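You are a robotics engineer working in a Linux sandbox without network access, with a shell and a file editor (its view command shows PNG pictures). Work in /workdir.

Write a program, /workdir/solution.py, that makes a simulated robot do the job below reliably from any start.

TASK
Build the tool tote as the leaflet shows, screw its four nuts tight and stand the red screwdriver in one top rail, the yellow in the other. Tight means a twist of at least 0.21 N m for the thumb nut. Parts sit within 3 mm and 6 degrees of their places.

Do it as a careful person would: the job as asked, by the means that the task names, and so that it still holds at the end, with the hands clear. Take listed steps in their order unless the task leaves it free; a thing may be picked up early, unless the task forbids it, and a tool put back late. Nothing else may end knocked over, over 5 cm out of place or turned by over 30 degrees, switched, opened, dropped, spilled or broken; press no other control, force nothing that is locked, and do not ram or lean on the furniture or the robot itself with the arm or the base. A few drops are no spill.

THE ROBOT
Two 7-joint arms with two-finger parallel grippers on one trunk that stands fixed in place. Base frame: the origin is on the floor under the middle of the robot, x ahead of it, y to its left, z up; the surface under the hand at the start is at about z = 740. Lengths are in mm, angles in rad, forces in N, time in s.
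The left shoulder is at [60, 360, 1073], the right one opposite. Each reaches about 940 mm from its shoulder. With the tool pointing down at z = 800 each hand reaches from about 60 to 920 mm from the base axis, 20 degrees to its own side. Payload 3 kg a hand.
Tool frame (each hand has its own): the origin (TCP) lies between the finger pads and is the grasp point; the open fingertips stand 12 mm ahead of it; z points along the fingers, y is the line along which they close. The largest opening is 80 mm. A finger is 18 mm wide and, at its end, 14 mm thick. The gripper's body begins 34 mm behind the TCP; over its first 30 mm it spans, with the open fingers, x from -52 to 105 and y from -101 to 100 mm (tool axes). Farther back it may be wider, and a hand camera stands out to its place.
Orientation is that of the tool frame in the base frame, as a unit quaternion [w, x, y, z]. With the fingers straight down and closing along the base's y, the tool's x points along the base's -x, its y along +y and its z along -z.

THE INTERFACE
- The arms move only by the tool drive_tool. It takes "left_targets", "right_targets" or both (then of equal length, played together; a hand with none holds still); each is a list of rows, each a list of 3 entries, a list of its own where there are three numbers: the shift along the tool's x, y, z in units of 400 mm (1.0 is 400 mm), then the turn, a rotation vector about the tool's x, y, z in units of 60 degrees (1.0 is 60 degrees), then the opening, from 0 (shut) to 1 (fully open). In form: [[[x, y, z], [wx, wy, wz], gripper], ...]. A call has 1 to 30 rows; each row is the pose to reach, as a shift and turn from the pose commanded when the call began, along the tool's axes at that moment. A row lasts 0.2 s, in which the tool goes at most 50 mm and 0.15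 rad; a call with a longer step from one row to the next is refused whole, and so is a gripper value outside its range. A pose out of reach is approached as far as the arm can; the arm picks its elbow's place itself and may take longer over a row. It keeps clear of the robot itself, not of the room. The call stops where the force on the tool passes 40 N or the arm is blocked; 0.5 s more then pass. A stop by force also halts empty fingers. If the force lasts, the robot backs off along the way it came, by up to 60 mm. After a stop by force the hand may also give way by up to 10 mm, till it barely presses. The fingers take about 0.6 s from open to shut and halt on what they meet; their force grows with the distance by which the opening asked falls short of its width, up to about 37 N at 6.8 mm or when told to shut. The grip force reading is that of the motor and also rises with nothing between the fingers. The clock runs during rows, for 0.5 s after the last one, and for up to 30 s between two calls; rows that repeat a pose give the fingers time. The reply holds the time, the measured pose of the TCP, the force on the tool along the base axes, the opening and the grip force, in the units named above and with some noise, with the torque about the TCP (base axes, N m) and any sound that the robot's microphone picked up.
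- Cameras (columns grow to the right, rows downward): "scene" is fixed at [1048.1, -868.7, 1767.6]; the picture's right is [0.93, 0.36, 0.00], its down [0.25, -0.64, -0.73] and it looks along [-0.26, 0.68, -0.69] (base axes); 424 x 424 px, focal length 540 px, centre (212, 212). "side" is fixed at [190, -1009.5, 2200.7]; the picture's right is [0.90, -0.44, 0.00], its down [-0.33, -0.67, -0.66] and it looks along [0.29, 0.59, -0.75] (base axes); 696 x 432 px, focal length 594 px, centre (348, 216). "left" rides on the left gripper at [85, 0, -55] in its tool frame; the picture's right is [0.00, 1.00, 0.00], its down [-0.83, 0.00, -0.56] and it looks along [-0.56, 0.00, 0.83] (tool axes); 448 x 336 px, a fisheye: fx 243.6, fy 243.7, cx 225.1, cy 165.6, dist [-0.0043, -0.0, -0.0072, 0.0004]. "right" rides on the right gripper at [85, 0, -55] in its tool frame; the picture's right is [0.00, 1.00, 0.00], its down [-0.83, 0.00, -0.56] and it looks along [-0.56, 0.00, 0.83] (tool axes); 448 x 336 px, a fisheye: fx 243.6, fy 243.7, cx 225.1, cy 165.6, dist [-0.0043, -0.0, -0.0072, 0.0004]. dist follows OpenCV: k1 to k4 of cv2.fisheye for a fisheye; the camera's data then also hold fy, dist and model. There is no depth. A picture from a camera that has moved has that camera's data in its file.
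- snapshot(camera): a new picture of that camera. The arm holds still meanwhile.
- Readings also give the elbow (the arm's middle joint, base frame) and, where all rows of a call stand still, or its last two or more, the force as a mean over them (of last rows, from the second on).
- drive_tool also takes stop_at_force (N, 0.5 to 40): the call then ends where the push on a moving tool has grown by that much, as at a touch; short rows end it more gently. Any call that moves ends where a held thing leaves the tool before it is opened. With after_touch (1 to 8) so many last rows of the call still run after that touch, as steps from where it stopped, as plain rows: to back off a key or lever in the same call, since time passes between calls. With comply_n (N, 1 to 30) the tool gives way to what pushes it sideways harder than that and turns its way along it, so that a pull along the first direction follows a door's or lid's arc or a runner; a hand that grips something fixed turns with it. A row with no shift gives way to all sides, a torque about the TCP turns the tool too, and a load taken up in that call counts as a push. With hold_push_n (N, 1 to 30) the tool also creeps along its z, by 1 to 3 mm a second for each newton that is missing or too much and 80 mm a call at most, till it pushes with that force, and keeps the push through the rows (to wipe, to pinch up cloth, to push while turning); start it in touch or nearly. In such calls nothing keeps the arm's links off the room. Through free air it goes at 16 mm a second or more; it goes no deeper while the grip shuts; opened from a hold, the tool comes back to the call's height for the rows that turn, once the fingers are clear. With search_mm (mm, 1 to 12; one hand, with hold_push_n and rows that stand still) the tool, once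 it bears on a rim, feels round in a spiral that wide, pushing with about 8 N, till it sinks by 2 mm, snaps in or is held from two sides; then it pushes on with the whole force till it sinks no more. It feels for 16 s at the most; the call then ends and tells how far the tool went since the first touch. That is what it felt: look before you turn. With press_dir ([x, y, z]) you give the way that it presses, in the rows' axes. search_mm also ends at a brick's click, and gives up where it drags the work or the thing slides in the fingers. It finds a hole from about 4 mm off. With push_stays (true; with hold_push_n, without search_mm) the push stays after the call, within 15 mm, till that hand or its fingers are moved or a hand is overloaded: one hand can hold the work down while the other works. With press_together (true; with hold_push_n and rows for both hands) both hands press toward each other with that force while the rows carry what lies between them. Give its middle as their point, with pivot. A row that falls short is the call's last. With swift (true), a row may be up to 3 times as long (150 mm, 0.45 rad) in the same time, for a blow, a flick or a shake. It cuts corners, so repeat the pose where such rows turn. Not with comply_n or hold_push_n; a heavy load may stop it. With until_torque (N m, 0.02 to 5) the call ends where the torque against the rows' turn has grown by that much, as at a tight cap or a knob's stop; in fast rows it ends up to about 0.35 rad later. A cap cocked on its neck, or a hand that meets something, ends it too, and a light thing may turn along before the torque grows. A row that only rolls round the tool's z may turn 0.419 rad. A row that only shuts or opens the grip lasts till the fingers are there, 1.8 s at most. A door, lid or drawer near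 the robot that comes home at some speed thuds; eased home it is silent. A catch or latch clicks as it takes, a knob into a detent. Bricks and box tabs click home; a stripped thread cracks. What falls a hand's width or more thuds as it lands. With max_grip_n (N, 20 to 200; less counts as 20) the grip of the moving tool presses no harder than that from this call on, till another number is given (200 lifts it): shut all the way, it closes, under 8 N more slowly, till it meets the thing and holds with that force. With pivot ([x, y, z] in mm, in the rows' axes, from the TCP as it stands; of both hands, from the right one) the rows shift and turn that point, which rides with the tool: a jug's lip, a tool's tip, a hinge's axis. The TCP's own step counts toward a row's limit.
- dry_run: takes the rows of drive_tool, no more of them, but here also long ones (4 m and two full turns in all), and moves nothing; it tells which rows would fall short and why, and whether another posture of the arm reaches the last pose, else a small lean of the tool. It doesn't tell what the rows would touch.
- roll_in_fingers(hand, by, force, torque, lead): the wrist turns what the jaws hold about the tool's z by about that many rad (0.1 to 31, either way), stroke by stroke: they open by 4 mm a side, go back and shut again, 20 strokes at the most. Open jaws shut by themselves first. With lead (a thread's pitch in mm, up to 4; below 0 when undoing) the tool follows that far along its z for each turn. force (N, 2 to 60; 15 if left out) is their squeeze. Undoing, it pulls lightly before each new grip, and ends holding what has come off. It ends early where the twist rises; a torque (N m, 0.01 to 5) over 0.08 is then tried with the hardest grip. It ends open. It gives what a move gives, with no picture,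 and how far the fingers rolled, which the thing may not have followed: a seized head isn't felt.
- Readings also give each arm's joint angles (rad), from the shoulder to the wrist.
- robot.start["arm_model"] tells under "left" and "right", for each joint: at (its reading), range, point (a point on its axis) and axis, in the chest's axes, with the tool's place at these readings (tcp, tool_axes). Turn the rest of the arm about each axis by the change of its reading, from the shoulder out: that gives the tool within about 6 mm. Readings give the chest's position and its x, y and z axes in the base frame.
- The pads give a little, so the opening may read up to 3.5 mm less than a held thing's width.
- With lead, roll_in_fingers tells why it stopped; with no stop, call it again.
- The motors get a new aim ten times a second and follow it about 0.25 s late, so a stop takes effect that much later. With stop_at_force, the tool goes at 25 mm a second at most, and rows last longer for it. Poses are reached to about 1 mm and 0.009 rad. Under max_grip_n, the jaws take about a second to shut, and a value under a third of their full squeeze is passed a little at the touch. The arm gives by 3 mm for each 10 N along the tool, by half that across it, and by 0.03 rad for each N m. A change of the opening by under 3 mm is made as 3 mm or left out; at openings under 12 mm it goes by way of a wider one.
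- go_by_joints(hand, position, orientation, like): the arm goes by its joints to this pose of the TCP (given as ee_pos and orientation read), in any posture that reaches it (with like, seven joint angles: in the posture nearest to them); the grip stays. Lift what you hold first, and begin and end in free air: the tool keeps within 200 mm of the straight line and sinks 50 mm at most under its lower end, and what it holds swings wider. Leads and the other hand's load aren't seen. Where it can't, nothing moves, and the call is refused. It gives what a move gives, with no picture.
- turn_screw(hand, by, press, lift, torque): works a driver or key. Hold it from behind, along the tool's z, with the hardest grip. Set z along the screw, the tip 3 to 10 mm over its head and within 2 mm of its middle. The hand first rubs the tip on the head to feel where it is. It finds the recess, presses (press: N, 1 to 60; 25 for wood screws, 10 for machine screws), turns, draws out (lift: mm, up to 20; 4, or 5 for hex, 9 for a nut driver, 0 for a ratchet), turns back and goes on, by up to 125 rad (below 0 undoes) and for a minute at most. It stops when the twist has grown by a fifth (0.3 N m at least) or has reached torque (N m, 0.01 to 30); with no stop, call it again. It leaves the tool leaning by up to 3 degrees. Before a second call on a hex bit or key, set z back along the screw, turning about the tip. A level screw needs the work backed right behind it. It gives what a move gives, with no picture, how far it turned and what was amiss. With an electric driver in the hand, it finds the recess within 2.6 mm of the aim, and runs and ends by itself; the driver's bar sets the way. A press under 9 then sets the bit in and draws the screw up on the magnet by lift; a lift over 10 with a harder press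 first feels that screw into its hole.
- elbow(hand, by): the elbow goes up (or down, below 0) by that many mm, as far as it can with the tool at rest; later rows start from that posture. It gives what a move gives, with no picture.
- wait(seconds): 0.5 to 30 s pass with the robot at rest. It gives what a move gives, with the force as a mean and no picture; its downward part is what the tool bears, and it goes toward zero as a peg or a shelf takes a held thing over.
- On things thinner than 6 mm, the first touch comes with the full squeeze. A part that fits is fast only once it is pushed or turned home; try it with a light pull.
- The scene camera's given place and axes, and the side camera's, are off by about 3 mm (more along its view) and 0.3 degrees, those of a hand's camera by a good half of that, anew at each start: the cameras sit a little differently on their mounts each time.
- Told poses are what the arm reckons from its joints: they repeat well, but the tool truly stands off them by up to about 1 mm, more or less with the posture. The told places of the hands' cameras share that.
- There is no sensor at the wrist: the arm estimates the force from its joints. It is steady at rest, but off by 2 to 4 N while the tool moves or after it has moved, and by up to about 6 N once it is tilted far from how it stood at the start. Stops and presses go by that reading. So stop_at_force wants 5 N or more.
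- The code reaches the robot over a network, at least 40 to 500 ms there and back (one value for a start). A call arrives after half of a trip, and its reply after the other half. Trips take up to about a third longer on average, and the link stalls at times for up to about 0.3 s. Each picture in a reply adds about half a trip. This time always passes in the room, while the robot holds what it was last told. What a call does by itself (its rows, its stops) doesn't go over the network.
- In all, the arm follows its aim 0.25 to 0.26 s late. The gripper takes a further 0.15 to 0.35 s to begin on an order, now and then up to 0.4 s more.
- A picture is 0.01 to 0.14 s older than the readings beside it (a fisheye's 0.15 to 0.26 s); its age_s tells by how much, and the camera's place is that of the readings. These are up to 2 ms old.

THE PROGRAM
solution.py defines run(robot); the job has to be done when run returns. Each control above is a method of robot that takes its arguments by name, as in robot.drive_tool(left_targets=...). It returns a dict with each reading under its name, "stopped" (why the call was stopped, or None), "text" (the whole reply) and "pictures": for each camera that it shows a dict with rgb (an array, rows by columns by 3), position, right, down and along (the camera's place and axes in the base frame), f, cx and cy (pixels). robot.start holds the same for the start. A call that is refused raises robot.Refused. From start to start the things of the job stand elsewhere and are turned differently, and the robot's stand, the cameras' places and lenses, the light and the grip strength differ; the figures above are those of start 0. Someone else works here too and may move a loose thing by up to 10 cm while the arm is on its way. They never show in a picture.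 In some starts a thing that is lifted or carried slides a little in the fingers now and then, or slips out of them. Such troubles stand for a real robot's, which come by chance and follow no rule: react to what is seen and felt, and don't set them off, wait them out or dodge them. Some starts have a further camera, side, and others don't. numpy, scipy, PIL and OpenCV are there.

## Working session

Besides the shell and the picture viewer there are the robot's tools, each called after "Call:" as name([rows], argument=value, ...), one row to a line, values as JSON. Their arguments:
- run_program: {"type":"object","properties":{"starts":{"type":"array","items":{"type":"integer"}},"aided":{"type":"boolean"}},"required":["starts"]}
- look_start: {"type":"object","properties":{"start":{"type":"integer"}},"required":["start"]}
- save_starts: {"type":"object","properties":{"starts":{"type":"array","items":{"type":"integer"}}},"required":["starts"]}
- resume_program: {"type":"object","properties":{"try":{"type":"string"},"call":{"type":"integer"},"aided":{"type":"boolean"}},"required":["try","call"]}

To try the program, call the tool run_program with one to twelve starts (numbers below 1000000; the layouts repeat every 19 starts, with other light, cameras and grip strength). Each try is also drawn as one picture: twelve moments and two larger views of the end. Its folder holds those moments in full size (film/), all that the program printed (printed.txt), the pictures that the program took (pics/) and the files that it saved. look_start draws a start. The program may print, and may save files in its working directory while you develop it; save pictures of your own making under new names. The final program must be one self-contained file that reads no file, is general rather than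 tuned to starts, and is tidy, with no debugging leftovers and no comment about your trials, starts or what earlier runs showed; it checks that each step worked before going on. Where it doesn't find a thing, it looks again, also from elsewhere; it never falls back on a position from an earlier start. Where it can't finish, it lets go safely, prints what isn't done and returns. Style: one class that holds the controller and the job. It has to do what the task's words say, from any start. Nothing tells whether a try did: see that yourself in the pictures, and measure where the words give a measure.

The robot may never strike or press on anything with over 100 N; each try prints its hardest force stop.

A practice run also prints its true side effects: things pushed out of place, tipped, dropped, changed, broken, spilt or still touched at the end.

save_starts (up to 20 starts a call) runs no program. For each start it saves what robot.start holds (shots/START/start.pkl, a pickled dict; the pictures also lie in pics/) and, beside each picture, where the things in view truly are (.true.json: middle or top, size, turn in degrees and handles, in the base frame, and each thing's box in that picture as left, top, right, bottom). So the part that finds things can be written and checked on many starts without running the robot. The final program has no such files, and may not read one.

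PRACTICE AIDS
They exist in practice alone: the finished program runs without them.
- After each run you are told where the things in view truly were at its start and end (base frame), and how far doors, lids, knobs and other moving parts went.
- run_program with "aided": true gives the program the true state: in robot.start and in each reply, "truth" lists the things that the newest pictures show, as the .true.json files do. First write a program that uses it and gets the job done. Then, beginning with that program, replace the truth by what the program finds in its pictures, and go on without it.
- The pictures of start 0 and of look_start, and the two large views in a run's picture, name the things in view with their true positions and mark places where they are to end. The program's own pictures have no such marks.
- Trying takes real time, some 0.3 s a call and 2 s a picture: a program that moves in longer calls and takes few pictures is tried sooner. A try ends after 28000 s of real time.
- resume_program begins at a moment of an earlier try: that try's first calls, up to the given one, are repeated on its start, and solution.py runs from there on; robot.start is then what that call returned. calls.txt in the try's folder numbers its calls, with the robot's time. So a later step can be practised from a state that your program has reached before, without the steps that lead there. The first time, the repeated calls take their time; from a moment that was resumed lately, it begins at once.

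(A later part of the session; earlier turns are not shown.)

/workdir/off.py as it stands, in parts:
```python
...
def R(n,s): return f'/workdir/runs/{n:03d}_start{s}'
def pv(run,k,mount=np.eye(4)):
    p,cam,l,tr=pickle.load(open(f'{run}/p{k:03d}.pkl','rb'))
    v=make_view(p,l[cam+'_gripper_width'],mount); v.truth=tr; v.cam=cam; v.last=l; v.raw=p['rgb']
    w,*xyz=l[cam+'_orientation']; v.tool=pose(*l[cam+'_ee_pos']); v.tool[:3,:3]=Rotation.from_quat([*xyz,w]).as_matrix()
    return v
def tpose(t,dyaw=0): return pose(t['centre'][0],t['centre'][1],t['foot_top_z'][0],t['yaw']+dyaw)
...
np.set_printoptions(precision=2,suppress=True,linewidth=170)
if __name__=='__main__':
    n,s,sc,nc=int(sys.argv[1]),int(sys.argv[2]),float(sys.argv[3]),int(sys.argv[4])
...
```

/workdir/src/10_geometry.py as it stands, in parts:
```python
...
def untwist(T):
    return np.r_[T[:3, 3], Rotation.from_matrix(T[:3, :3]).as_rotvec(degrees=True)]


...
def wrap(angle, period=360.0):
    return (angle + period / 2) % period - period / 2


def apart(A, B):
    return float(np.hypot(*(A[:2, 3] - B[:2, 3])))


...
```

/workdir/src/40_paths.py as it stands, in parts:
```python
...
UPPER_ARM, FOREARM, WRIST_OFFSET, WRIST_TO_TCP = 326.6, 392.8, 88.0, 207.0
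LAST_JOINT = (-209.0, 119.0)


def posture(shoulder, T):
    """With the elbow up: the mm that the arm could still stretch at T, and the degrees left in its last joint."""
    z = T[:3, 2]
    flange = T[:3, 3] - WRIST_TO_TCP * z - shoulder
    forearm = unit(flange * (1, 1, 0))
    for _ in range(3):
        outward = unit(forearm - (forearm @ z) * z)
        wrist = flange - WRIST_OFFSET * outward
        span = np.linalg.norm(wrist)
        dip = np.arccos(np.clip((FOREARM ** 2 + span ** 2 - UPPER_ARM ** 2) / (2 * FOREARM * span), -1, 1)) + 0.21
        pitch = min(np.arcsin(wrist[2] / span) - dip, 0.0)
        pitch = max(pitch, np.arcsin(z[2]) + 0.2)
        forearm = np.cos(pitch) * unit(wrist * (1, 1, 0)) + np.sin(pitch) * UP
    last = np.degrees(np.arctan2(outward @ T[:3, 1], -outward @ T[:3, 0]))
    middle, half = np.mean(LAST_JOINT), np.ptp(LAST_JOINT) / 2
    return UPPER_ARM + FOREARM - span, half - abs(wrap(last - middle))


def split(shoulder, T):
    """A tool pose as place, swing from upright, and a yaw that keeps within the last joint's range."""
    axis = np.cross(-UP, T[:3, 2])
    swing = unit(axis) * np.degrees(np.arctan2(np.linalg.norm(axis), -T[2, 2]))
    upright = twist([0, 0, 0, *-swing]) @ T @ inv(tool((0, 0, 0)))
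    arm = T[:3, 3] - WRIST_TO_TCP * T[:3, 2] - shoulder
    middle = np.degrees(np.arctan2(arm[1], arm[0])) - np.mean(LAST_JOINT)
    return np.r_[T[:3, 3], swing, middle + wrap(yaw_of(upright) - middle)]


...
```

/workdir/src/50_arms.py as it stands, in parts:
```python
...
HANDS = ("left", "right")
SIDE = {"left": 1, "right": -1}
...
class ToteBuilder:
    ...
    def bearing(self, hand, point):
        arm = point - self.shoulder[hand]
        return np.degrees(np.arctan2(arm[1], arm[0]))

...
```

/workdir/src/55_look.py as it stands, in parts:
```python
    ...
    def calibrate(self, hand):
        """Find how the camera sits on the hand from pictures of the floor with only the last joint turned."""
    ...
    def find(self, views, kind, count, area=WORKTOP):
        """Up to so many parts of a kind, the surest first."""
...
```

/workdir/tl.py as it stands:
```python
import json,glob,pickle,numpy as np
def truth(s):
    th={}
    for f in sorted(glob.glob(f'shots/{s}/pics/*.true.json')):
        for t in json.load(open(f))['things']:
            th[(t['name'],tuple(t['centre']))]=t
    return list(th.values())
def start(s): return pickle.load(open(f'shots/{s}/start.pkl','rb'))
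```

Call:
run_program(starts=[19,20,21,22,27,29,33,37], aided=true)

```text
start 19: the program crashed; ended at 110 s after 52 calls; force stops 0; side effects: none; picture: runs/008_start19/film.png
truly, at the start (base frame, mm): tote floor middle [696.0, 125.0, 793.0], turned -81.0 degrees; slotted corner post middle [865.0, 174.0, 777.0], turned -139.0 degrees; slotted corner post middle [608.0, -67.0, 777.0], turned 81.0 degrees; slotted corner post middle [690.0, -371.0, 777.0], turned 4.0 degrees; slotted corner post middle [550.0, 5.0, 777.0], turned -50.0 degrees; long side board middle [723.0, 466.0, 781.0], turned -79.0 degrees; short end board middle [613.0, 373.0, 781.0], turned -79.0 degrees; notched divider middle [675.0, 383.0, 783.0], turned -79.0 degrees; long side board middle [785.0, 477.0, 781.0], turned -79.0 degrees; short end board middle [586.0, 511.0, 781.0], turned -79.0 degrees; notched divider middle [648.0, 525.0, 783.0], turned -79.0 degrees; handle board middle [847.0, 489.0, 820.0], turned -79.0 degrees; top rail middle [719.0, -100.0, 745.0], turned -82.0 degrees; short screwdriver middle [753.0, -293.0, 812.0], turned -61.0 degrees; top rail middle [877.0, -77.0, 745.0], turned 11.0 degrees; short screwdriver middle [710.0, -217.0, 812.0], turned -61.0 degrees
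truly, at the end (base frame, mm): tote floor middle [696.0, 125.0, 793.0], turned -81.0 degrees; slotted corner post middle [865.0, 174.0, 777.0], turned -139.0 degrees; slotted corner post middle [608.0, -67.0, 777.0], turned 81.0 degrees; slotted corner post middle [690.0, -371.0, 777.0], turned 4.0 degrees; slotted corner post middle [550.0, 5.0, 777.0], turned -50.0 degrees; long side board middle [723.0, 466.0, 781.0], turned -79.0 degrees; short end board middle [613.0, 373.0, 781.0], turned -79.0 degrees; notched divider middle [675.0, 383.0, 783.0], turned -79.0 degrees; long side board middle [785.0, 477.0, 781.0], turned -79.0 degrees; short end board middle [586.0, 511.0, 781.0], turned -79.0 degrees; notched divider middle [648.0, 525.0, 783.0], turned -79.0 degrees; handle board middle [847.0, 489.0, 820.0], turned -79.0 degrees; top rail middle [719.0, -100.0, 745.0], turned -82.0 degrees; short screwdriver middle [753.0, -293.0, 812.0], turned -61.0 degrees; top rail middle [877.0, -77.0, 745.0], turned 11.0 degrees; short screwdriver middle [710.0, -217.0, 812.0], turned -61.0 degrees
Traceback (most recent call last):
  File "solution.py", line 808, in run
    log(h, b.calibrate(h), untwist(b.mount[h]), untwist(b.floor))
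           ~~~~~~~~~~~^^^
  File "solution.py", line 745, in calibrate
    view = self.look_from(hand, tool(spot, self.bearing(hand, spot) + turn))
  File "solution.py", line 729, in look_from
    self.travel(hand, self.pulled_in(hand, T, 8), rest=2)
    ~~~~~~~~~~~^^^^^^^^^^^^^^^^^^^^^^^^^^^^^^^^^^^^^^^^^^
  File "solution.py", line 694, in travel
    self.drive(hand, path + [T] * rest)
    ~~~~~~~~~~^^^^^^^^^^^^^^^^^^^^^^^^^
  File "solution.py", line 659, in drive
    raise Trouble(f"the {hand} arm did not get where it was sent")
<run_path>.Trouble: the left arm did not get where it was sent

start 20: the program crashed; ended at 112 s after 51 calls; force stops 0; side effects: none; picture: runs/008_start20/film.png
truly, at the start (base frame, mm): tote floor middle [730.0, 50.0, 793.0], turned -90.0 degrees; slotted corner post middle [873.0, -6.0, 777.0], turned -22.0 degrees; slotted corner post middle [588.0, -264.0, 777.0], turned 173.0 degrees; slotted corner post middle [605.0, -75.0, 777.0], turned 81.0 degrees; slotted corner post middle [824.0, -373.0, 777.0], turned 2.0 degrees; long side board middle [722.0, 360.0, 781.0], turned -99.0 degrees; short end board middle [586.0, 311.0, 781.0], turned -99.0 degrees; notched divider middle [648.0, 299.0, 783.0], turned -99.0 degrees; long side board middle [784.0, 350.0, 781.0], turned -99.0 degrees; short end board middle [609.0, 449.0, 781.0], turned -99.0 degrees; notched divider middle [671.0, 441.0, 783.0], turned -99.0 degrees; handle board middle [846.0, 340.0, 820.0], turned -99.0 degrees; top rail middle [757.0, -147.0, 745.0], turned -87.0 degrees; short screwdriver middle [942.0, -349.0, 812.0], turned -102.0 degrees; top rail middle [779.0, -276.0, 745.0], turned -93.0 degrees; short screwdriver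 middle [960.0, -264.0, 812.0], turned -102.0 degrees
truly, at the end (base frame, mm): tote floor middle [730.0, 50.0, 793.0], turned -90.0 degrees; slotted corner post middle [873.0, -6.0, 777.0], turned -22.0 degrees; slotted corner post middle [588.0, -264.0, 777.0], turned 173.0 degrees; slotted corner post middle [605.0, -75.0, 777.0], turned 81.0 degrees; slotted corner post middle [824.0, -373.0, 777.0], turned 2.0 degrees; long side board middle [722.0, 360.0, 781.0], turned -99.0 degrees; short end board middle [586.0, 311.0, 781.0], turned -99.0 degrees; notched divider middle [648.0, 299.0, 783.0], turned -99.0 degrees; long side board middle [784.0, 350.0, 781.0], turned -99.0 degrees; short end board middle [609.0, 449.0, 781.0], turned -99.0 degrees; notched divider middle [671.0, 441.0, 783.0], turned -99.0 degrees; handle board middle [846.0, 340.0, 820.0], turned -99.0 degrees; top rail middle [757.0, -147.0, 745.0], turned -87.0 degrees; short screwdriver middle [942.0, -349.0, 812.0], turned -102.0 degrees; top rail middle [779.0, -276.0, 745.0], turned -93.0 degrees; short screwdriver middle [960.0, -264.0, 812.0], turned -102.0 degrees
Traceback (most recent call last):
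  File "solution.py", line 808, in run
    log(h, b.calibrate(h), untwist(b.mount[h]), untwist(b.floor))
           ~~~~~~~~~~~^^^
  File "solution.py", line 745, in calibrate
    view = self.look_from(hand, tool(spot, self.bearing(hand, spot) + turn))
  File "solution.py", line 729, in look_from
    self.travel(hand, self.pulled_in(hand, T, 8), rest=2)
    ~~~~~~~~~~~^^^^^^^^^^^^^^^^^^^^^^^^^^^^^^^^^^^^^^^^^^
  File "solution.py", line 694, in travel
    self.drive(hand, path + [T] * rest)
    ~~~~~~~~~~^^^^^^^^^^^^^^^^^^^^^^^^^
  File "solution.py", line 659, in drive
    raise Trouble(f"the {hand} arm did not get where it was sent")
<run_path>.Trouble: the left arm did not get where it was sent

start 21: the program crashed; ended at 95 s after 51 calls; force stops 0; side effects: none; picture: runs/008_start21/film.png
truly, at the start (base frame, mm): tote floor middle [815.0, 77.0, 793.0], turned 96.0 degrees; slotted corner post middle [652.0, 104.0, 777.0], turned 80.0 degrees; slotted corner post middle [610.0, 24.0, 777.0], turned 129.0 degrees; slotted corner post middle [650.0, -73.0, 777.0], turned -15.0 degrees; slotted corner post middle [638.0, -421.0, 777.0], turned 25.0 degrees; long side board middle [707.0, 398.0, 781.0], turned -81.0 degrees; short end board middle [593.0, 310.0, 781.0], turned -81.0 degrees; notched divider middle [656.0, 317.0, 783.0], turned -81.0 degrees; long side board middle [770.0, 408.0, 781.0], turned -81.0 degrees; short end board middle [572.0, 448.0, 781.0], turned -81.0 degrees; notched divider middle [634.0, 460.0, 783.0], turned -81.0 degrees; handle board middle [832.0, 417.0, 820.0], turned -81.0 degrees; top rail middle [665.0, -166.0, 745.0], turned 90.0 degrees; short screwdriver middle [876.0, -301.0, 812.0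], turned -91.0 degrees; top rail middle [719.0, -238.0, 745.0], turned -91.0 degrees; short screwdriver middle [878.0, -213.0, 812.0], turned -91.0 degrees
truly, at the end (base frame, mm): tote floor middle [815.0, 77.0, 793.0], turned 96.0 degrees; slotted corner post middle [652.0, 104.0, 777.0], turned 80.0 degrees; slotted corner post middle [610.0, 24.0, 777.0], turned 129.0 degrees; slotted corner post middle [650.0, -73.0, 777.0], turned -15.0 degrees; slotted corner post middle [638.0, -421.0, 777.0], turned 25.0 degrees; long side board middle [707.0, 398.0, 781.0], turned -81.0 degrees; short end board middle [593.0, 310.0, 781.0], turned -81.0 degrees; notched divider middle [656.0, 317.0, 783.0], turned -81.0 degrees; long side board middle [770.0, 408.0, 781.0], turned -81.0 degrees; short end board middle [572.0, 448.0, 781.0], turned -81.0 degrees; notched divider middle [634.0, 460.0, 783.0], turned -81.0 degrees; handle board middle [832.0, 417.0, 820.0], turned -81.0 degrees; top rail middle [665.0, -166.0, 745.0], turned 90.0 degrees; short screwdriver middle [876.0, -301.0, 812.0], turned -91.0 degrees; top rail middle [719.0, -238.0, 745.0], turned -91.0 degrees; short screwdriver middle [878.0, -213.0, 812.0], turned -91.0 degrees
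Traceback (most recent call last):
  File "solution.py", line 808, in run
    log(h, b.calibrate(h), untwist(b.mount[h]), untwist(b.floor))
           ~~~~~~~~~~~^^^
  File "solution.py", line 745, in calibrate
    view = self.look_from(hand, tool(spot, self.bearing(hand, spot) + turn))
  File "solution.py", line 729, in look_from
    self.travel(hand, self.pulled_in(hand, T, 8), rest=2)
    ~~~~~~~~~~~^^^^^^^^^^^^^^^^^^^^^^^^^^^^^^^^^^^^^^^^^^
  File "solution.py", line 694, in travel
    self.drive(hand, path + [T] * rest)
    ~~~~~~~~~~^^^^^^^^^^^^^^^^^^^^^^^^^
  File "solution.py", line 659, in drive
    raise Trouble(f"the {hand} arm did not get where it was sent")
<run_path>.Trouble: the left arm did not get where it was sent

start 22: the program crashed; ended at 93 s after 51 calls; force stops 0; side effects: none; picture: runs/008_start22/film.png
truly, at the start (base frame, mm): tote floor middle [720.0, 44.0, 793.0], turned 175.0 degrees; slotted corner post middle [552.0, -130.0, 777.0], turned -17.0 degrees; slotted corner post middle [801.0, -295.0, 777.0], turned -92.0 degrees; slotted corner post middle [884.0, -86.0, 777.0], turned 32.0 degrees; slotted corner post middle [758.0, -88.0, 777.0], turned 106.0 degrees; long side board middle [722.0, 360.0, 781.0], turned -92.0 degrees; short end board middle [594.0, 294.0, 781.0], turned -92.0 degrees; notched divider middle [657.0, 290.0, 783.0], turned -92.0 degrees; long side board middle [785.0, 358.0, 781.0], turned -92.0 degrees; short end board middle [598.0, 434.0, 781.0], turned -92.0 degrees; notched divider middle [661.0, 434.0, 783.0], turned -92.0 degrees; handle board middle [848.0, 356.0, 820.0], turned -92.0 degrees; top rail middle [722.0, -150.0, 745.0], turned 91.0 degrees; short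 screwdriver middle [882.0, -384.0, 812.0], turned -92.0 degrees; top rail middle [746.0, -220.0, 745.0], turned -89.0 degrees; short screwdriver middle [886.0, -296.0, 812.0], turned -92.0 degrees
truly, at the end (base frame, mm): tote floor middle [720.0, 44.0, 793.0], turned 175.0 degrees; slotted corner post middle [552.0, -130.0, 777.0], turned -17.0 degrees; slotted corner post middle [801.0, -295.0, 777.0], turned -92.0 degrees; slotted corner post middle [884.0, -86.0, 777.0], turned 32.0 degrees; slotted corner post middle [758.0, -88.0, 777.0], turned 106.0 degrees; long side board middle [722.0, 360.0, 781.0], turned -92.0 degrees; short end board middle [594.0, 294.0, 781.0], turned -92.0 degrees; notched divider middle [657.0, 290.0, 783.0], turned -92.0 degrees; long side board middle [785.0, 358.0, 781.0], turned -92.0 degrees; short end board middle [598.0, 434.0, 781.0], turned -92.0 degrees; notched divider middle [661.0, 434.0, 783.0], turned -92.0 degrees; handle board middle [848.0, 356.0, 820.0], turned -92.0 degrees; top rail middle [722.0, -150.0, 745.0], turned 91.0 degrees; short screwdriver middle [882.0, -384.0, 812.0], turned -92.0 degrees; top rail middle [746.0, -220.0, 745.0], turned -89.0 degrees; short screwdriver middle [886.0, -296.0, 812.0], turned -92.0 degrees
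Traceback (most recent call last):
  File "solution.py", line 808, in run
    log(h, b.calibrate(h), untwist(b.mount[h]), untwist(b.floor))
           ~~~~~~~~~~~^^^
  File "solution.py", line 745, in calibrate
    view = self.look_from(hand, tool(spot, self.bearing(hand, spot) + turn))
  File "solution.py", line 729, in look_from
    self.travel(hand, self.pulled_in(hand, T, 8), rest=2)
    ~~~~~~~~~~~^^^^^^^^^^^^^^^^^^^^^^^^^^^^^^^^^^^^^^^^^^
  File "solution.py", line 694, in travel
    self.drive(hand, path + [T] * rest)
    ~~~~~~~~~~^^^^^^^^^^^^^^^^^^^^^^^^^
  File "solution.py", line 659, in drive
    raise Trouble(f"the {hand} arm did not get where it was sent")
<run_path>.Trouble: the left arm did not get where it was sent

start 27: the program crashed; ended at 96 s after 51 calls; force stops 0; side effects: none; picture: runs/008_start27/film.png
truly, at the start (base frame, mm): tote floor middle [736.0, 52.0, 793.0], turned -89.0 degrees; slotted corner post middle [611.0, -176.0, 777.0], turned -24.0 degrees; slotted corner post middle [650.0, -284.0, 777.0], turned -35.0 degrees; slotted corner post middle [903.0, -133.0, 777.0], turned 110.0 degrees; slotted corner post middle [618.0, -472.0, 777.0], turned 133.0 degrees; long side board middle [744.0, 372.0, 781.0], turned -77.0 degrees; short end board middle [636.0, 276.0, 781.0], turned -77.0 degrees; notched divider middle [698.0, 288.0, 783.0], turned -77.0 degrees; long side board middle [805.0, 385.0, 781.0], turned -77.0 degrees; short end board middle [605.0, 413.0, 781.0], turned -77.0 degrees; notched divider middle [667.0, 428.0, 783.0], turned -77.0 degrees; handle board middle [867.0, 399.0, 820.0], turned -77.0 degrees; top rail middle [744.0, -187.0, 745.0], turned -103.0 degrees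; short screwdriver middle [951.0, -326.0, 812.0], turned -92.0 degrees; top rail middle [906.0, -450.0, 745.0], turned -88.0 degrees; short screwdriver middle [953.0, -238.0, 812.0], turned -92.0 degrees
truly, at the end (base frame, mm): tote floor middle [736.0, 52.0, 793.0], turned -89.0 degrees; slotted corner post middle [611.0, -176.0, 777.0], turned -24.0 degrees; slotted corner post middle [650.0, -284.0, 777.0], turned -35.0 degrees; slotted corner post middle [903.0, -133.0, 777.0], turned 110.0 degrees; slotted corner post middle [618.0, -472.0, 777.0], turned 133.0 degrees; long side board middle [744.0, 372.0, 781.0], turned -77.0 degrees; short end board middle [636.0, 276.0, 781.0], turned -77.0 degrees; notched divider middle [698.0, 288.0, 783.0], turned -77.0 degrees; long side board middle [805.0, 385.0, 781.0], turned -77.0 degrees; short end board middle [605.0, 413.0, 781.0], turned -77.0 degrees; notched divider middle [667.0, 428.0, 783.0], turned -77.0 degrees; handle board middle [867.0, 399.0, 820.0], turned -77.0 degrees; top rail middle [744.0, -187.0, 745.0], turned -103.0 degrees; short screwdriver middle [951.0, -326.0, 812.0], turned -92.0 degrees; top rail middle [906.0, -450.0, 745.0], turned -88.0 degrees; short screwdriver middle [953.0, -238.0, 812.0], turned -92.0 degrees
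Traceback (most recent call last):
  File "solution.py", line 808, in run
    log(h, b.calibrate(h), untwist(b.mount[h]), untwist(b.floor))
           ~~~~~~~~~~~^^^
  File "solution.py", line 745, in calibrate
    view = self.look_from(hand, tool(spot, self.bearing(hand, spot) + turn))
  File "solution.py", line 729, in look_from
    self.travel(hand, self.pulled_in(hand, T, 8), rest=2)
    ~~~~~~~~~~~^^^^^^^^^^^^^^^^^^^^^^^^^^^^^^^^^^^^^^^^^^
  File "solution.py", line 694, in travel
    self.drive(hand, path + [T] * rest)
    ~~~~~~~~~~^^^^^^^^^^^^^^^^^^^^^^^^^
  File "solution.py", line 659, in drive
    raise Trouble(f"the {hand} arm did not get where it was sent")
<run_path>.Trouble: the left arm did not get where it was sent

start 29: the program crashed; ended at 105 s after 52 calls; force stops 0; side effects: none; picture: runs/008_start29/film.png
truly, at the start (base frame, mm): tote floor middle [730.0, 150.0, 793.0], turned -90.0 degrees; slotted corner post middle [679.0, -78.0, 777.0], turned 157.0 degrees; slotted corner post middle [638.0, -293.0, 777.0], turned -124.0 degrees; slotted corner post middle [736.0, -240.0, 777.0], turned 173.0 degrees; slotted corner post middle [667.0, -224.0, 777.0], turned 103.0 degrees; long side board middle [763.0, 471.0, 781.0], turned -85.0 degrees; short end board middle [643.0, 391.0, 781.0], turned -85.0 degrees; notched divider middle [706.0, 394.0, 783.0], turned -85.0 degrees; long side board middle [826.0, 476.0, 781.0], turned -85.0 degrees; short end board middle [632.0, 530.0, 781.0], turned -85.0 degrees; notched divider middle [694.0, 537.0, 783.0], turned -85.0 degrees; handle board middle [889.0, 481.0, 820.0], turned -85.0 degrees; top rail middle [573.0, 215.0, 745.0], turned -176.0 degrees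; short screwdriver middle [831.0, -189.0, 812.0], turned -104.0 degrees; top rail middle [590.0, -141.0, 745.0], turned 170.0 degrees; short screwdriver middle [852.0, -104.0, 812.0], turned -104.0 degrees
truly, at the end (base frame, mm): tote floor middle [730.0, 150.0, 793.0], turned -90.0 degrees; slotted corner post middle [679.0, -78.0, 777.0], turned 157.0 degrees; slotted corner post middle [638.0, -293.0, 777.0], turned -124.0 degrees; slotted corner post middle [736.0, -240.0, 777.0], turned 173.0 degrees; slotted corner post middle [667.0, -224.0, 777.0], turned 103.0 degrees; long side board middle [763.0, 471.0, 781.0], turned -85.0 degrees; short end board middle [643.0, 391.0, 781.0], turned -85.0 degrees; notched divider middle [706.0, 394.0, 783.0], turned -85.0 degrees; long side board middle [826.0, 476.0, 781.0], turned -85.0 degrees; short end board middle [632.0, 530.0, 781.0], turned -85.0 degrees; notched divider middle [694.0, 537.0, 783.0], turned -85.0 degrees; handle board middle [889.0, 481.0, 820.0], turned -85.0 degrees; top rail middle [573.0, 215.0, 745.0], turned -176.0 degrees; short screwdriver middle [831.0, -189.0, 812.0], turned -104.0 degrees; top rail middle [590.0, -141.0, 745.0], turned 170.0 degrees; short screwdriver middle [852.0, -104.0, 812.0], turned -104.0 degrees
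Traceback (most recent call last):
  File "solution.py", line 808, in run
    log(h, b.calibrate(h), untwist(b.mount[h]), untwist(b.floor))
           ~~~~~~~~~~~^^^
  File "solution.py", line 745, in calibrate
    view = self.look_from(hand, tool(spot, self.bearing(hand, spot) + turn))
  File "solution.py", line 729, in look_from
    self.travel(hand, self.pulled_in(hand, T, 8), rest=2)
    ~~~~~~~~~~~^^^^^^^^^^^^^^^^^^^^^^^^^^^^^^^^^^^^^^^^^^
  File "solution.py", line 694, in travel
    self.drive(hand, path + [T] * rest)
    ~~~~~~~~~~^^^^^^^^^^^^^^^^^^^^^^^^^
  File "solution.py", line 659, in drive
    raise Trouble(f"the {hand} arm did not get where it was sent")
<run_path>.Trouble: the left arm did not get where it was sent

start 33: the program crashed; ended at 90 s after 52 calls; force stops 0; side effects: none; picture: runs/008_start33/film.png
truly, at the start (base frame, mm): tote floor middle [788.0, -76.0, 793.0], turned -101.0 degrees; slotted corner post middle [574.0, 94.0, 777.0], turned 155.0 degrees; slotted corner post middle [558.0, -257.0, 777.0], turned 177.0 degrees; slotted corner post middle [617.0, -288.0, 777.0], turned 73.0 degrees; slotted corner post middle [567.0, -376.0, 777.0], turned 168.0 degrees; long side board middle [738.0, 299.0, 781.0], turned -101.0 degrees; short end board middle [601.0, 253.0, 781.0], turned -101.0 degrees; notched divider middle [663.0, 240.0, 783.0], turned -101.0 degrees; long side board middle [800.0, 287.0, 781.0], turned -101.0 degrees; short end board middle [627.0, 391.0, 781.0], turned -101.0 degrees; notched divider middle [689.0, 381.0, 783.0], turned -101.0 degrees; handle board middle [862.0, 276.0, 820.0], turned -101.0 degrees; top rail middle [573.0, -54.0, 745.0], turned 12.0 degrees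; short screwdriver middle [736.0, -452.0, 812.0], turned -116.0 degrees; top rail middle [803.0, -283.0, 745.0], turned -84.0 degrees; short screwdriver middle [775.0, -373.0, 812.0], turned -116.0 degrees
truly, at the end (base frame, mm): tote floor middle [788.0, -76.0, 793.0], turned -101.0 degrees; slotted corner post middle [574.0, 94.0, 777.0], turned 155.0 degrees; slotted corner post middle [558.0, -257.0, 777.0], turned 177.0 degrees; slotted corner post middle [617.0, -288.0, 777.0], turned 73.0 degrees; slotted corner post middle [567.0, -376.0, 777.0], turned 168.0 degrees; long side board middle [738.0, 299.0, 781.0], turned -101.0 degrees; short end board middle [601.0, 253.0, 781.0], turned -101.0 degrees; notched divider middle [663.0, 240.0, 783.0], turned -101.0 degrees; long side board middle [800.0, 287.0, 781.0], turned -101.0 degrees; short end board middle [627.0, 391.0, 781.0], turned -101.0 degrees; notched divider middle [689.0, 381.0, 783.0], turned -101.0 degrees; handle board middle [862.0, 276.0, 820.0], turned -101.0 degrees; top rail middle [573.0, -54.0, 745.0], turned 12.0 degrees; short screwdriver middle [736.0, -452.0, 812.0], turned -116.0 degrees; top rail middle [803.0, -283.0, 745.0], turned -84.0 degrees; short screwdriver middle [775.0, -373.0, 812.0], turned -116.0 degrees
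Traceback (most recent call last):
  File "solution.py", line 808, in run
    log(h, b.calibrate(h), untwist(b.mount[h]), untwist(b.floor))
           ~~~~~~~~~~~^^^
  File "solution.py", line 745, in calibrate
    view = self.look_from(hand, tool(spot, self.bearing(hand, spot) + turn))
  File "solution.py", line 729, in look_from
    self.travel(hand, self.pulled_in(hand, T, 8), rest=2)
    ~~~~~~~~~~~^^^^^^^^^^^^^^^^^^^^^^^^^^^^^^^^^^^^^^^^^^
  File "solution.py", line 694, in travel
    self.drive(hand, path + [T] * rest)
    ~~~~~~~~~~^^^^^^^^^^^^^^^^^^^^^^^^^
  File "solution.py", line 659, in drive
    raise Trouble(f"the {hand} arm did not get where it was sent")
<run_path>.Trouble: the left arm did not get where it was sent

start 37: the program crashed; ended at 107 s after 52 calls; force stops 0; side effects: none; picture: runs/008_start37/film.png
truly, at the start (base frame, mm): tote floor middle [764.0, 81.0, 793.0], turned 173.0 degrees; slotted corner post middle [581.0, 46.0, 777.0], turned 176.0 degrees; slotted corner post middle [788.0, -73.0, 777.0], turned 67.0 degrees; slotted corner post middle [579.0, -5.0, 777.0], turned -82.0 degrees; slotted corner post middle [622.0, -398.0, 777.0], turned 131.0 degrees; long side board middle [742.0, 354.0, 781.0], turned -81.0 degrees; short end board middle [628.0, 265.0, 781.0], turned -81.0 degrees; notched divider middle [691.0, 273.0, 783.0], turned -81.0 degrees; long side board middle [804.0, 364.0, 781.0], turned -81.0 degrees; short end board middle [606.0, 403.0, 781.0], turned -81.0 degrees; notched divider middle [668.0, 415.0, 783.0], turned -81.0 degrees; handle board middle [866.0, 375.0, 820.0], turned -81.0 degrees; top rail middle [733.0, -161.0, 745.0], turned 85.0 degrees; short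 screwdriver middle [776.0, -339.0, 812.0], turned -73.0 degrees; top rail middle [900.0, -382.0, 745.0], turned -82.0 degrees; short screwdriver middle [750.0, -255.0, 812.0], turned -73.0 degrees
truly, at the end (base frame, mm): tote floor middle [764.0, 81.0, 793.0], turned 173.0 degrees; slotted corner post middle [581.0, 46.0, 777.0], turned 176.0 degrees; slotted corner post middle [788.0, -73.0, 777.0], turned 67.0 degrees; slotted corner post middle [579.0, -5.0, 777.0], turned -82.0 degrees; slotted corner post middle [622.0, -398.0, 777.0], turned 131.0 degrees; long side board middle [742.0, 354.0, 781.0], turned -81.0 degrees; short end board middle [628.0, 265.0, 781.0], turned -81.0 degrees; notched divider middle [691.0, 273.0, 783.0], turned -81.0 degrees; long side board middle [804.0, 364.0, 781.0], turned -81.0 degrees; short end board middle [606.0, 403.0, 781.0], turned -81.0 degrees; notched divider middle [668.0, 415.0, 783.0], turned -81.0 degrees; handle board middle [866.0, 375.0, 820.0], turned -81.0 degrees; top rail middle [733.0, -161.0, 745.0], turned 85.0 degrees; short screwdriver middle [776.0, -339.0, 812.0], turned -73.0 degrees; top rail middle [900.0, -382.0, 745.0], turned -82.0 degrees; short screwdriver middle [750.0, -255.0, 812.0], turned -73.0 degrees
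Traceback (most recent call last):
  File "solution.py", line 808, in run
    log(h, b.calibrate(h), untwist(b.mount[h]), untwist(b.floor))
           ~~~~~~~~~~~^^^
  File "solution.py", line 745, in calibrate
    view = self.look_from(hand, tool(spot, self.bearing(hand, spot) + turn))
  File "solution.py", line 729, in look_from
    self.travel(hand, self.pulled_in(hand, T, 8), rest=2)
    ~~~~~~~~~~~^^^^^^^^^^^^^^^^^^^^^^^^^^^^^^^^^^^^^^^^^^
  File "solution.py", line 694, in travel
    self.drive(hand, path + [T] * rest)
    ~~~~~~~~~~^^^^^^^^^^^^^^^^^^^^^^^^^
  File "solution.py", line 659, in drive
    raise Trouble(f"the {hand} arm did not get where it was sent")
<run_path>.Trouble: the left arm did not get where it was sent
```

```bash
cd /workdir && for s in 19 20 21 37; do grep -v ' pic ' runs/008_start$s/log.txt | tail -4 | cut -c1-330; done; python - <<'E'
import os; os.chdir('/workdir'); import sys; sys.path.insert(0,'.')
from off import *
for k in (0,3,7,8,15,16,17,18,19):
    v=pv(R(8,20),k); print(k,v.cam,v.last[v.cam+'_ee_pos'],v.last[v.cam+'_joint angles'],v.last[v.cam+'_elbow'])
E
```

```text
  #46 t=96.8 drive l [19] p=[696.2, 125.4, 935.0] F=[-1.3, 0.7, 0.7] T=[-0.08, -0.1, 0.05] w=79.9 g=0.1 
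  #48 t=101.6 drive l [17] p=[696.3, 125.9, 934.9] F=[-0.5, -0.9, -1.1] T=[0.18, -0.06, 0.07] w=79.9 g=0.0 
  #50 t=106.5 drive l [17] p=[696.4, 125.1, 935.0] F=[0.3, 0.6, 0.6] T=[-0.01, -0.01, 0.01] w=79.9 g=0.0 
  #52 t=110.3 drive l [16] p=[696.3, 124.9, 935.4] F=[0.8, -1.0, 1.5] T=[0.2, 0.04, -0.02] w=79.9 g=0.0  left hand out of reach, approached as far as the arm can: row 11 (row 11: joint 7 at its end (1 is at the shoulder); short by 0.0 mm and 0.175 rad)
  #45 t=97.9 drive l [20] p=[730.4, 50.9, 934.9] F=[-0.1, 1.3, 1.1] T=[-0.17, 0.12, 0.04] w=80.0 g=0.0 
  #47 t=103.0 drive l [17] p=[730.2, 51.1, 935.4] F=[0.4, 0.2, 0.1] T=[-0.13, 0.2, 0.22] w=80.0 g=0.1 
  #49 t=108.2 drive l [17] p=[730.2, 50.8, 935.0] F=[-0.9, -0.3, 1.3] T=[-0.11, -0.01, 0.0] w=80.0 g=0.0 
  #51 t=111.9 drive l [17] p=[730.4, 50.0, 935.7] F=[0.2, -0.5, 0.7] T=[0.06, 0.12, 0.08] w=80.0 g=0.1  left hand out of reach, approached as far as the arm can: row 10 (row 10: joint 7 at its end (1 is at the shoulder); short by 0.0 mm and 0.087 rad)
  #45 t=83.4 drive l [20] p=[785.3, 89.3, 935.0] F=[0.2, 0.0, 0.2] T=[-0.04, -0.12, -0.07] w=80.1 g=0.1 
  #47 t=87.8 drive l [17] p=[785.2, 89.0, 935.3] F=[-0.8, -0.3, -1.0] T=[-0.1, -0.15, -0.25] w=80.1 g=0.0 
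  #49 t=92.1 drive l [17] p=[785.4, 88.7, 934.9] F=[-0.8, -0.3, 0.0] T=[-0.03, -0.26, -0.08] w=80.1 g=0.1 
  #51 t=95.3 drive l [16] p=[785.0, 88.9, 935.1] F=[-0.5, -0.4, 0.0] T=[0.04, -0.18, -0.04] w=80.1 g=0.0  left hand out of reach, approached as far as the arm can: row 9 (row 9: joint 7 at its end (1 is at the shoulder); short by 0.0 mm and 0.157 rad)
  #46 t=94.1 drive l [19] p=[764.6, 81.1, 935.2] F=[0.4, 1.2, 0.1] T=[-0.2, 0.26, 0.02] w=80.0 g=0.0 
  #48 t=98.9 drive l [17] p=[764.6, 81.2, 935.6] F=[0.5, 1.3, -0.1] T=[-0.27, 0.11, -0.07] w=80.0 g=0.0 
  #50 t=103.7 drive l [17] p=[764.6, 81.3, 935.5] F=[0.2, -0.2, 0.0] T=[-0.01, 0.09, 0.08] w=80.0 g=0.1 
  #52 t=107.3 drive l [17] p=[764.6, 80.1, 935.1] F=[-0.4, 0.9, 0.7] T=[-0.1, 0.04, 0.21] w=80.0 g=0.1  left hand out of reach, approached as far as the arm can: row 10 (row 10: joint 7 at its end (1 is at the shoulder); short by 0.0 mm and 0.14 rad)
0 left [649.7, 520.3, 974.8] [-0.141, 0.435, -0.134, 1.682, 0.024, 1.283, -0.148] [263.9, 400.0, 1325.0]
3 left [650.0, 10.3, 975.0] [0.403, 0.698, 0.166, 1.262, -0.037, 1.44, 0.291] [299.0, 243.0, 1263.2]
7 left [829.6, 520.7, 955.0] [-0.204, 0.791, -0.007, 1.229, 0.033, 0.951, -0.126] [337.2, 417.9, 1235.8]
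8 right [650.2, -519.6, 974.7] [-0.089, 0.442, -0.192, 1.681, 0.044, 1.286, -0.164] [266.0, -394.2, 1323.9]
15 right [830.3, -520.1, 954.9] [-0.18, 0.792, -0.044, 1.229, 0.061, 0.948, -0.134] [337.9, -413.9, 1236.2]
16 right [719.7, 45.0, 935.0] [0.606, 0.897, -0.093, 1.054, 0.075, 1.192, 1.539] [309.0, -197.2, 1205.9]
17 right [719.8, 44.6, 935.2] [0.461, 0.906, 0.154, 1.04, -0.131, 1.21, 0.056] [321.9, -216.1, 1203.9]
18 right [719.7, 44.2, 934.9] [0.326, 0.935, 0.391, 1.037, -0.33, 1.227, -1.442] [333.9, -233.9, 1199.1]
19 right [719.8, 44.3, 934.8] [0.211, 0.984, 0.606, 1.035, -0.522, 1.257, -2.939] [344.0, -251.0, 1191.0]
```

```bash
cd /workdir && python - <<'E'
import os; os.chdir('/workdir'); import sys; sys.path.insert(0,'.')
from off import *
for k in (20,21,22):
    v=pv(R(8,20),k); print(k,v.cam,v.last[v.cam+'_ee_pos'],v.last[v.cam+'_joint angles'],v.last[v.cam+'_elbow'],[ (k,x) for k,x in v.last.items() if 'allow' in k])
v=pv(R(8,20),19);print([ (k,x) for k,x in v.last.items() if 'allow' in k])
for s in (0,1,5):
  for h in HANDS: print(s,h,start(s)['arm_model'][h]['range'])
E
grep -h 'right True\|right False' runs/008_start*/log.txt
```

```text
20 left [730.4, 50.9, 934.9] [0.232, 0.756, 0.279, 1.328, -0.213, 1.087, -1.466] [322.0, 275.1, 1249.1] [("left joints allow a turn about the tool's z of", [2.443, -3.84])]
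21 left [730.2, 51.1, 935.4] [0.415, 0.735, 0.021, 1.332, -0.01, 1.075, 0.003] [308.8, 248.0, 1252.0] [("left joints allow a turn about the tool's z of", [4.014, -2.269])]
22 left [730.2, 50.8, 935.0] [0.6, 0.752, -0.237, 1.321, 0.183, 1.093, 1.478] [297.0, 221.0, 1248.9] [("left joints allow a turn about the tool's z of", [5.585, -0.698])]
[("right joints allow a turn about the tool's z of", [5.411, -0.698])]
0 left [[-2.86234, 2.86234], [-1.72788, 1.72788], [-2.86234, 2.86234], [0.10472, 3.03687], [-2.86234, 2.86234], [-0.57596, 3.12414], [-3.64774, 2.07694]]
0 right [[-2.86234, 2.86234], [-1.72788, 1.72788], [-2.86234, 2.86234], [0.10472, 3.03687], [-2.86234, 2.86234], [-0.57596, 3.12414], [-3.64774, 2.07694]]
1 left [[-2.86234, 2.86234], [-1.72788, 1.72788], [-2.86234, 2.86234], [0.10472, 3.03687], [-2.86234, 2.86234], [-0.57596, 3.12414], [-3.64774, 2.07694]]
1 right [[-2.86234, 2.86234], [-1.72788, 1.72788], [-2.86234, 2.86234], [0.10472, 3.03687], [-2.86234, 2.86234], [-0.57596, 3.12414], [-3.64774, 2.07694]]
5 left [[-2.86234, 2.86234], [-1.72788, 1.72788], [-2.86234, 2.86234], [0.10472, 3.03687], [-2.86234, 2.86234], [-0.57596, 3.12414], [-3.64774, 2.07694]]
5 right [[-2.86234, 2.86234], [-1.72788, 1.72788], [-2.86234, 2.86234], [0.10472, 3.03687], [-2.86234, 2.86234], [-0.57596, 3.12414], [-3.64774, 2.07694]]
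right True [ 0.68  1.47  0.58  0.04 -0.05 -0.04] [696.72 125.4  740.     0.     0.    99.35]
right True [ 0.15  0.79 -0.33  0.05 -0.   -0.  ] [729.92  50.47 740.     0.     0.    90.02]
right True [-1.    0.06  1.95 -0.08 -0.13 -0.07] [814.74  77.67 740.     0.     0.    95.77]
right True [ 0.65 -0.77 -2.23  0.14 -0.03 -0.03] [720.15  44.04 740.     0.     0.   175.32]
right True [ 1.35  2.71 -0.86  0.04  0.13  0.06] [735.97  52.89 740.     0.     0.    91.55]
right True [-0.11  1.18 -2.9  -0.01  0.05  0.03] [729.37 150.29 740.     0.     0.    89.89]
right True [ 0.09  1.54  1.69 -0.07 -0.07 -0.05] [787.63 -75.04 740.     0.     0.    78.61]
right True [ 1.57  0.8   0.31 -0.06  0.17  0.08] [764.24  80.84 740.     0.     0.   173.27]
```

```bash
cd /workdir && python - <<'E'
p='/workdir/src/40_paths.py'; s=open(p).read()
s=s.replace('''LAST_JOINT = (-209.0, 119.0)
''','''WRIST_MIDDLE, WRIST_SWING = 45.0, 164.0     # the last joint's range; its middle is turned toward the other arm
''')
s=s.replace('''    last = np.degrees(np.arctan2(outward @ T[:3, 1], -outward @ T[:3, 0]))
    middle, half = np.mean(LAST_JOINT), np.ptp(LAST_JOINT) / 2
    return UPPER_ARM + FOREARM - span, half - abs(wrap(last - middle))
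''','''    last = np.degrees(np.arctan2(outward @ T[:3, 1], -outward @ T[:3, 0]))
    return UPPER_ARM + FOREARM - span, WRIST_SWING - abs(wrap(last - np.sign(shoulder[1]) * WRIST_MIDDLE))
''')
s=s.replace("- np.mean(LAST_JOINT)","- np.sign(shoulder[1]) * WRIST_MIDDLE")
open(p,'w').write(s)
p='/workdir/src/55_look.py'; s=open(p).read()
s=s.replace("self.bearing(hand, spot) + turn)","self.bearing(hand, spot) - SIDE[hand] * turn)")
open(p,'w').write(s)
E
cat >> off.py <<'E'
class Fake:
    def __init__(s,st): s.start=st
def builder(s=0): return ToteBuilder(Fake(start(s%19)))
E
python - <<'E'
s=open('/workdir/off.py').read()
i=s.index("if __name__"); j=s.index("class Fake")
open('/workdir/off.py','w').write(s[:i]+s[j:]+s[i:j])
E
cat > t.py <<'E'
from off import *
NAME=dict(floor='floor',post='post',long='long',short='short end',divider='divider',handle='handle',rail='rail',red='screwdriver',yellow='screwdriver',nut='nut')
for s in map(int,sys.argv[1:]):
    b=builder(s); V=[pv(R(8,s),k) for k in range(16)]; tr=truth(s%19); t0=time.time()
    b.floor=max(b.find(V,'floor',1),key=lambda r:r[0]*r[1])[2]
    for h,ks in (('right',[16,17,18,19]),('left',[20,21,22,22])):
        it=iter(ks); b.look_from=lambda h,T: pv(R(8,s),next(it)); b.calibrate(h)
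    for v in V: v.pose=v.told@b.mount[v.cam]
    print(s,untwist(b.mount['left']))
    for kind,n in (('post',4),('nut',4),('rail',2),('short',2),('long',2),('divider',2),('handle',1),('red',1),('yellow',1)):
        r=sorted(b.find(V,kind,n),key=lambda r:-r[0]*r[1])[:n+2]
        print('  ',kind,*[f"{sc:.2f}/{q:.2f}({min([apart(T,tpose(t)) for t in tr if NAME[kind] in t['name']],default=0):.1f})" for sc,q,T in r],end='')
        if kind in('rail','handle'): print()
    print(' t',round(time.time()-t0))
E
python t.py 19 20 21 22 > /tmp/a.txt 2>&1 & python t.py 27 29 33 37 > /tmp/b.txt 2>&1; wait; cat /tmp/a.txt /tmp/b.txt | sed 's/0\././g'
```

```text
19 [-.2  -.89  2.46 -.02  .02  .02]
   post .40/.71(2.4) .38/.64(.7) .30/.80(.7) .24/.75(2.0) .10/.34(474.1) .11/.16(198.8)   nut .94/.70(.0) 1.03/.63(.0) .91/.63(.0) .88/.58(.0) .33/.34(.0) .29/.37(.0)   rail .97/.85(1.3) 1.01/.81(1.0) .60/.38(38.0) .59/.38(44.5)
   short .95/.77(2.1) .98/.73(191.0) .93/.72(128.0) .96/.68(2.2)   long .96/.82(2.3) .91/.82(1.7) .81/.70(124.8) .89/.62(124.8)   divider .86/.39(71.0) .78/.43(71.1) .83/.37(10.8) .71/.40(6.0)   handle .75/.66(2.3) .58/.50(262.8) .66/.27(74.6)
   red .26/.58(2.2) .09/.55(1.5) .13/.25(27.3)   yellow .28/.55(1.9) .11/.54(1.9) .12/.35(18.5) t 24
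20 [ .84  .26 -.86 -.03  .05  .02]
   post .39/.82(.9) .36/.80(.5) .42/.63(.6) .33/.79(.3) .12/.14(223.0) .09/.16(334.3)   nut 1.02/.73(.0) .97/.76(.0) .92/.66(.0) .93/.63(.0) .47/.33(.0) .36/.35(.0)   rail 1.09/.94(.4) .99/.84(.6) .59/.42(38.8) .56/.42(4.6)
   short 1.03/.83(.2) 1.01/.76(.8) 1.08/.70(189.4) .99/.75(125.7)   long 1.06/.87(.9) 1.02/.89(1.1) .89/.73(31.1) .86/.72(31.8)   divider .63/.84(.6) .68/.52(63.5) .74/.38(10.5) .67/.41(7.1)   handle .74/.67(.6) .76/.31(176.0) .75/.25(172.2)
   red .25/.56(.5) .10/.25(17.7) .10/.26(14.5)   yellow .22/.51(.3) .11/.52(.5) .09/.26(33.6) t 23
21 [ .08  1.05 -.76 -.06 -.11 -.07]
   post .40/.79(1.6) .32/.56(1.8) .33/.51(1.4) .27/.62(2.3) .13/.23(268.0) .10/.26(24.0)   nut .99/.74(.0) .97/.74(.0) 1.03/.67(.0) .95/.63(.0) .46/.36(.0) .31/.40(.0)   rail 1.01/.89(1.5) 1.03/.79(1.1) .56/.47(609.4) .56/.43(38.7)
   short .99/.80(1.6) 1.02/.77(19.3) .95/.77(2.1) .98/.67(19.3)   long 1.01/.86(1.1) .92/.76(1.3) .92/.68(125.5) .84/.73(26.0)   divider .67/.41(64.4) .76/.29(93.2) .73/.29(99.7) .68/.29(41.4)   handle .78/.70(2.2) .78/.28(152.1) .75/.29(162.5)
   red .22/.57(1.5) .10/.28(29.8) .10/.26(3.6)   yellow .21/.53(1.6) .11/.30(9.9) .07/.30(27.9) t 22
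22 [ 1.04  .41 -.53  .08  .05  .01]
   post .40/.79(.5) .36/.62(.2) .39/.54(.4) .26/.79(.1) .11/.27(557.6) .12/.16(759.1)   nut 1.02/.74(.0) 1.02/.70(.0) 1.02/.67(.0) 1.00/.66(.0) .43/.38(.0) .32/.41(.0)   rail 1.01/.68(.8) .97/.61(.7) .57/.43(579.9) .56/.42(465.3)
   short 1.05/.79(1.9) 1.05/.77(187.8) 1.02/.80(2.5) 1.07/.71(188.0)   long 1.08/.88(2.0) .95/.86(2.9) .99/.75(128.3) .92/.73(128.0)   divider .85/.39(74.9) .79/.40(43.5) .83/.37(94.7) .77/.39(89.5)   handle .75/.69(2.4) .98/.30(174.2) .92/.27(182.7)
   red .23/.47(.6) .13/.23(32.4) .12/.22(9.2)   yellow .22/.49(1.3) .09/.30(26.9) .08/.31(26.8) t 22
27 [ 1.66 -.44 -1.54 -.15  .01 -.02]
   post .40/.79(1.3) .37/.73(1.7) .35/.73(1.3) .28/.80(.8) .11/.20(132.5) .11/.18(257.9)   nut .92/.80(.0) .99/.64(.0) .96/.56(.0) .95/.51(.0) .47/.41(.0) .40/.35(.0)   rail 1.04/.91(.8) 1.04/.79(.9) .59/.42(39.5) .58/.40(45.0)
   short .94/.81(2.0) .90/.74(1.7) .91/.72(19.6) .92/.69(127.7)   long 1.00/.80(1.8) .98/.81(2.1) .89/.69(125.9) .80/.75(126.2)   divider .76/.39(76.5) .81/.34(8.3) .64/.39(48.2) .70/.30(83.5)   handle .83/.73(.9) .70/.28(8.0) .64/.25(171.5)
   red .23/.48(1.2) .10/.48(1.4) .11/.28(18.6)   yellow .23/.50(1.1) .10/.52(1.3) .13/.30(19.3) t 23
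29 [ .68  2.62 -4.63 -.11  .17  .1 ]
   post .39/.80(.6) .38/.79(.5) .35/.77(.6) .34/.63(.5) .09/.35(362.5) .10/.29(523.3)   nut 1.01/.76(.0) .95/.75(.0) .90/.74(.0) .95/.62(.0) .34/.35(.0) .33/.33(.0)   rail 1.01/.91(.8) 1.06/.75(.4) .59/.56(103.2) .58/.37(388.6)
   short 1.01/.81(128.2) .91/.89(1.2) .91/.85(127.3) .92/.82(2.1)   long 1.02/.89(1.8) .94/.87(1.7) .86/.76(125.8) .84/.77(23.3)   divider .74/.52(88.8) .85/.41(62.9) .82/.40(56.1) .73/.41(94.8)   handle .69/.79(1.2) .78/.36(277.4) .71/.37(186.2)
   red .27/.45(.6) .07/.32(676.2) .13/.16(25.3)   yellow .23/.51(.9) .10/.32(51.7) .10/.23(26.2) t 23
33 [-.59  1.78  3.45  .02  .03  .03]
   post .45/.74(.7) .40/.74(.7) .40/.73(.5) .36/.60(.9) .15/.19(27.3) .15/.15(255.7)   nut .95/.77(.0) .91/.75(.0) .92/.74(.0) .82/.70(.0) .47/.34(.0) .39/.39(.0)   rail .96/.81(.6) .93/.76(.7) .55/.42(414.2) .58/.34(127.7)
   short .98/.72(127.1) 1.05/.60(1.5) .96/.66(127.3) .96/.63(142.9)   long 1.01/.86(.7) .96/.65(125.7) 1.09/.55(1.5) .86/.55(127.1)   divider .77/.51(64.3) .82/.32(9.9) .68/.39(72.4) .74/.34(69.5)   handle .78/.56(1.4) .66/.25(445.1) .74/.22(86.9)
   red .25/.44(1.2) .27/.25(2.7) .18/.23(26.1)   yellow .35/.40(1.6) .10/.25(33.6) .06/.30(4.3) t 23
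37 [-.62 -.71 -3.34 -.   -.09 -.05]
   post .41/.83(.5) .40/.81(.5) .35/.88(1.2) .41/.76(.6) .11/.18(206.9) .12/.15(282.4)   nut .96/.69(.0) 1.00/.66(.0) .98/.63(.0) .92/.56(.0) .42/.30(.0) .31/.33(.0)   rail .99/.89(.6) .94/.87(.9) .54/.42(37.6) .57/.40(42.6)
   short 1.01/.82(2.2) .97/.84(.9) .98/.71(188.9) .96/.72(126.2)   long 1.01/.87(1.6) 1.00/.87(1.9) .94/.74(127.4) .87/.74(127.2)   divider .66/.41(6.7) .72/.35(94.3) .80/.29(87.7) .72/.32(54.5)   handle .88/.73(1.4) .78/.24(184.7) .71/.23(173.0)
   red .36/.48(.3) .08/.25(27.4) .06/.27(31.5)   yellow .25/.52(2.0) .14/.45(2.0) .09/.24(29.2) t 25
```

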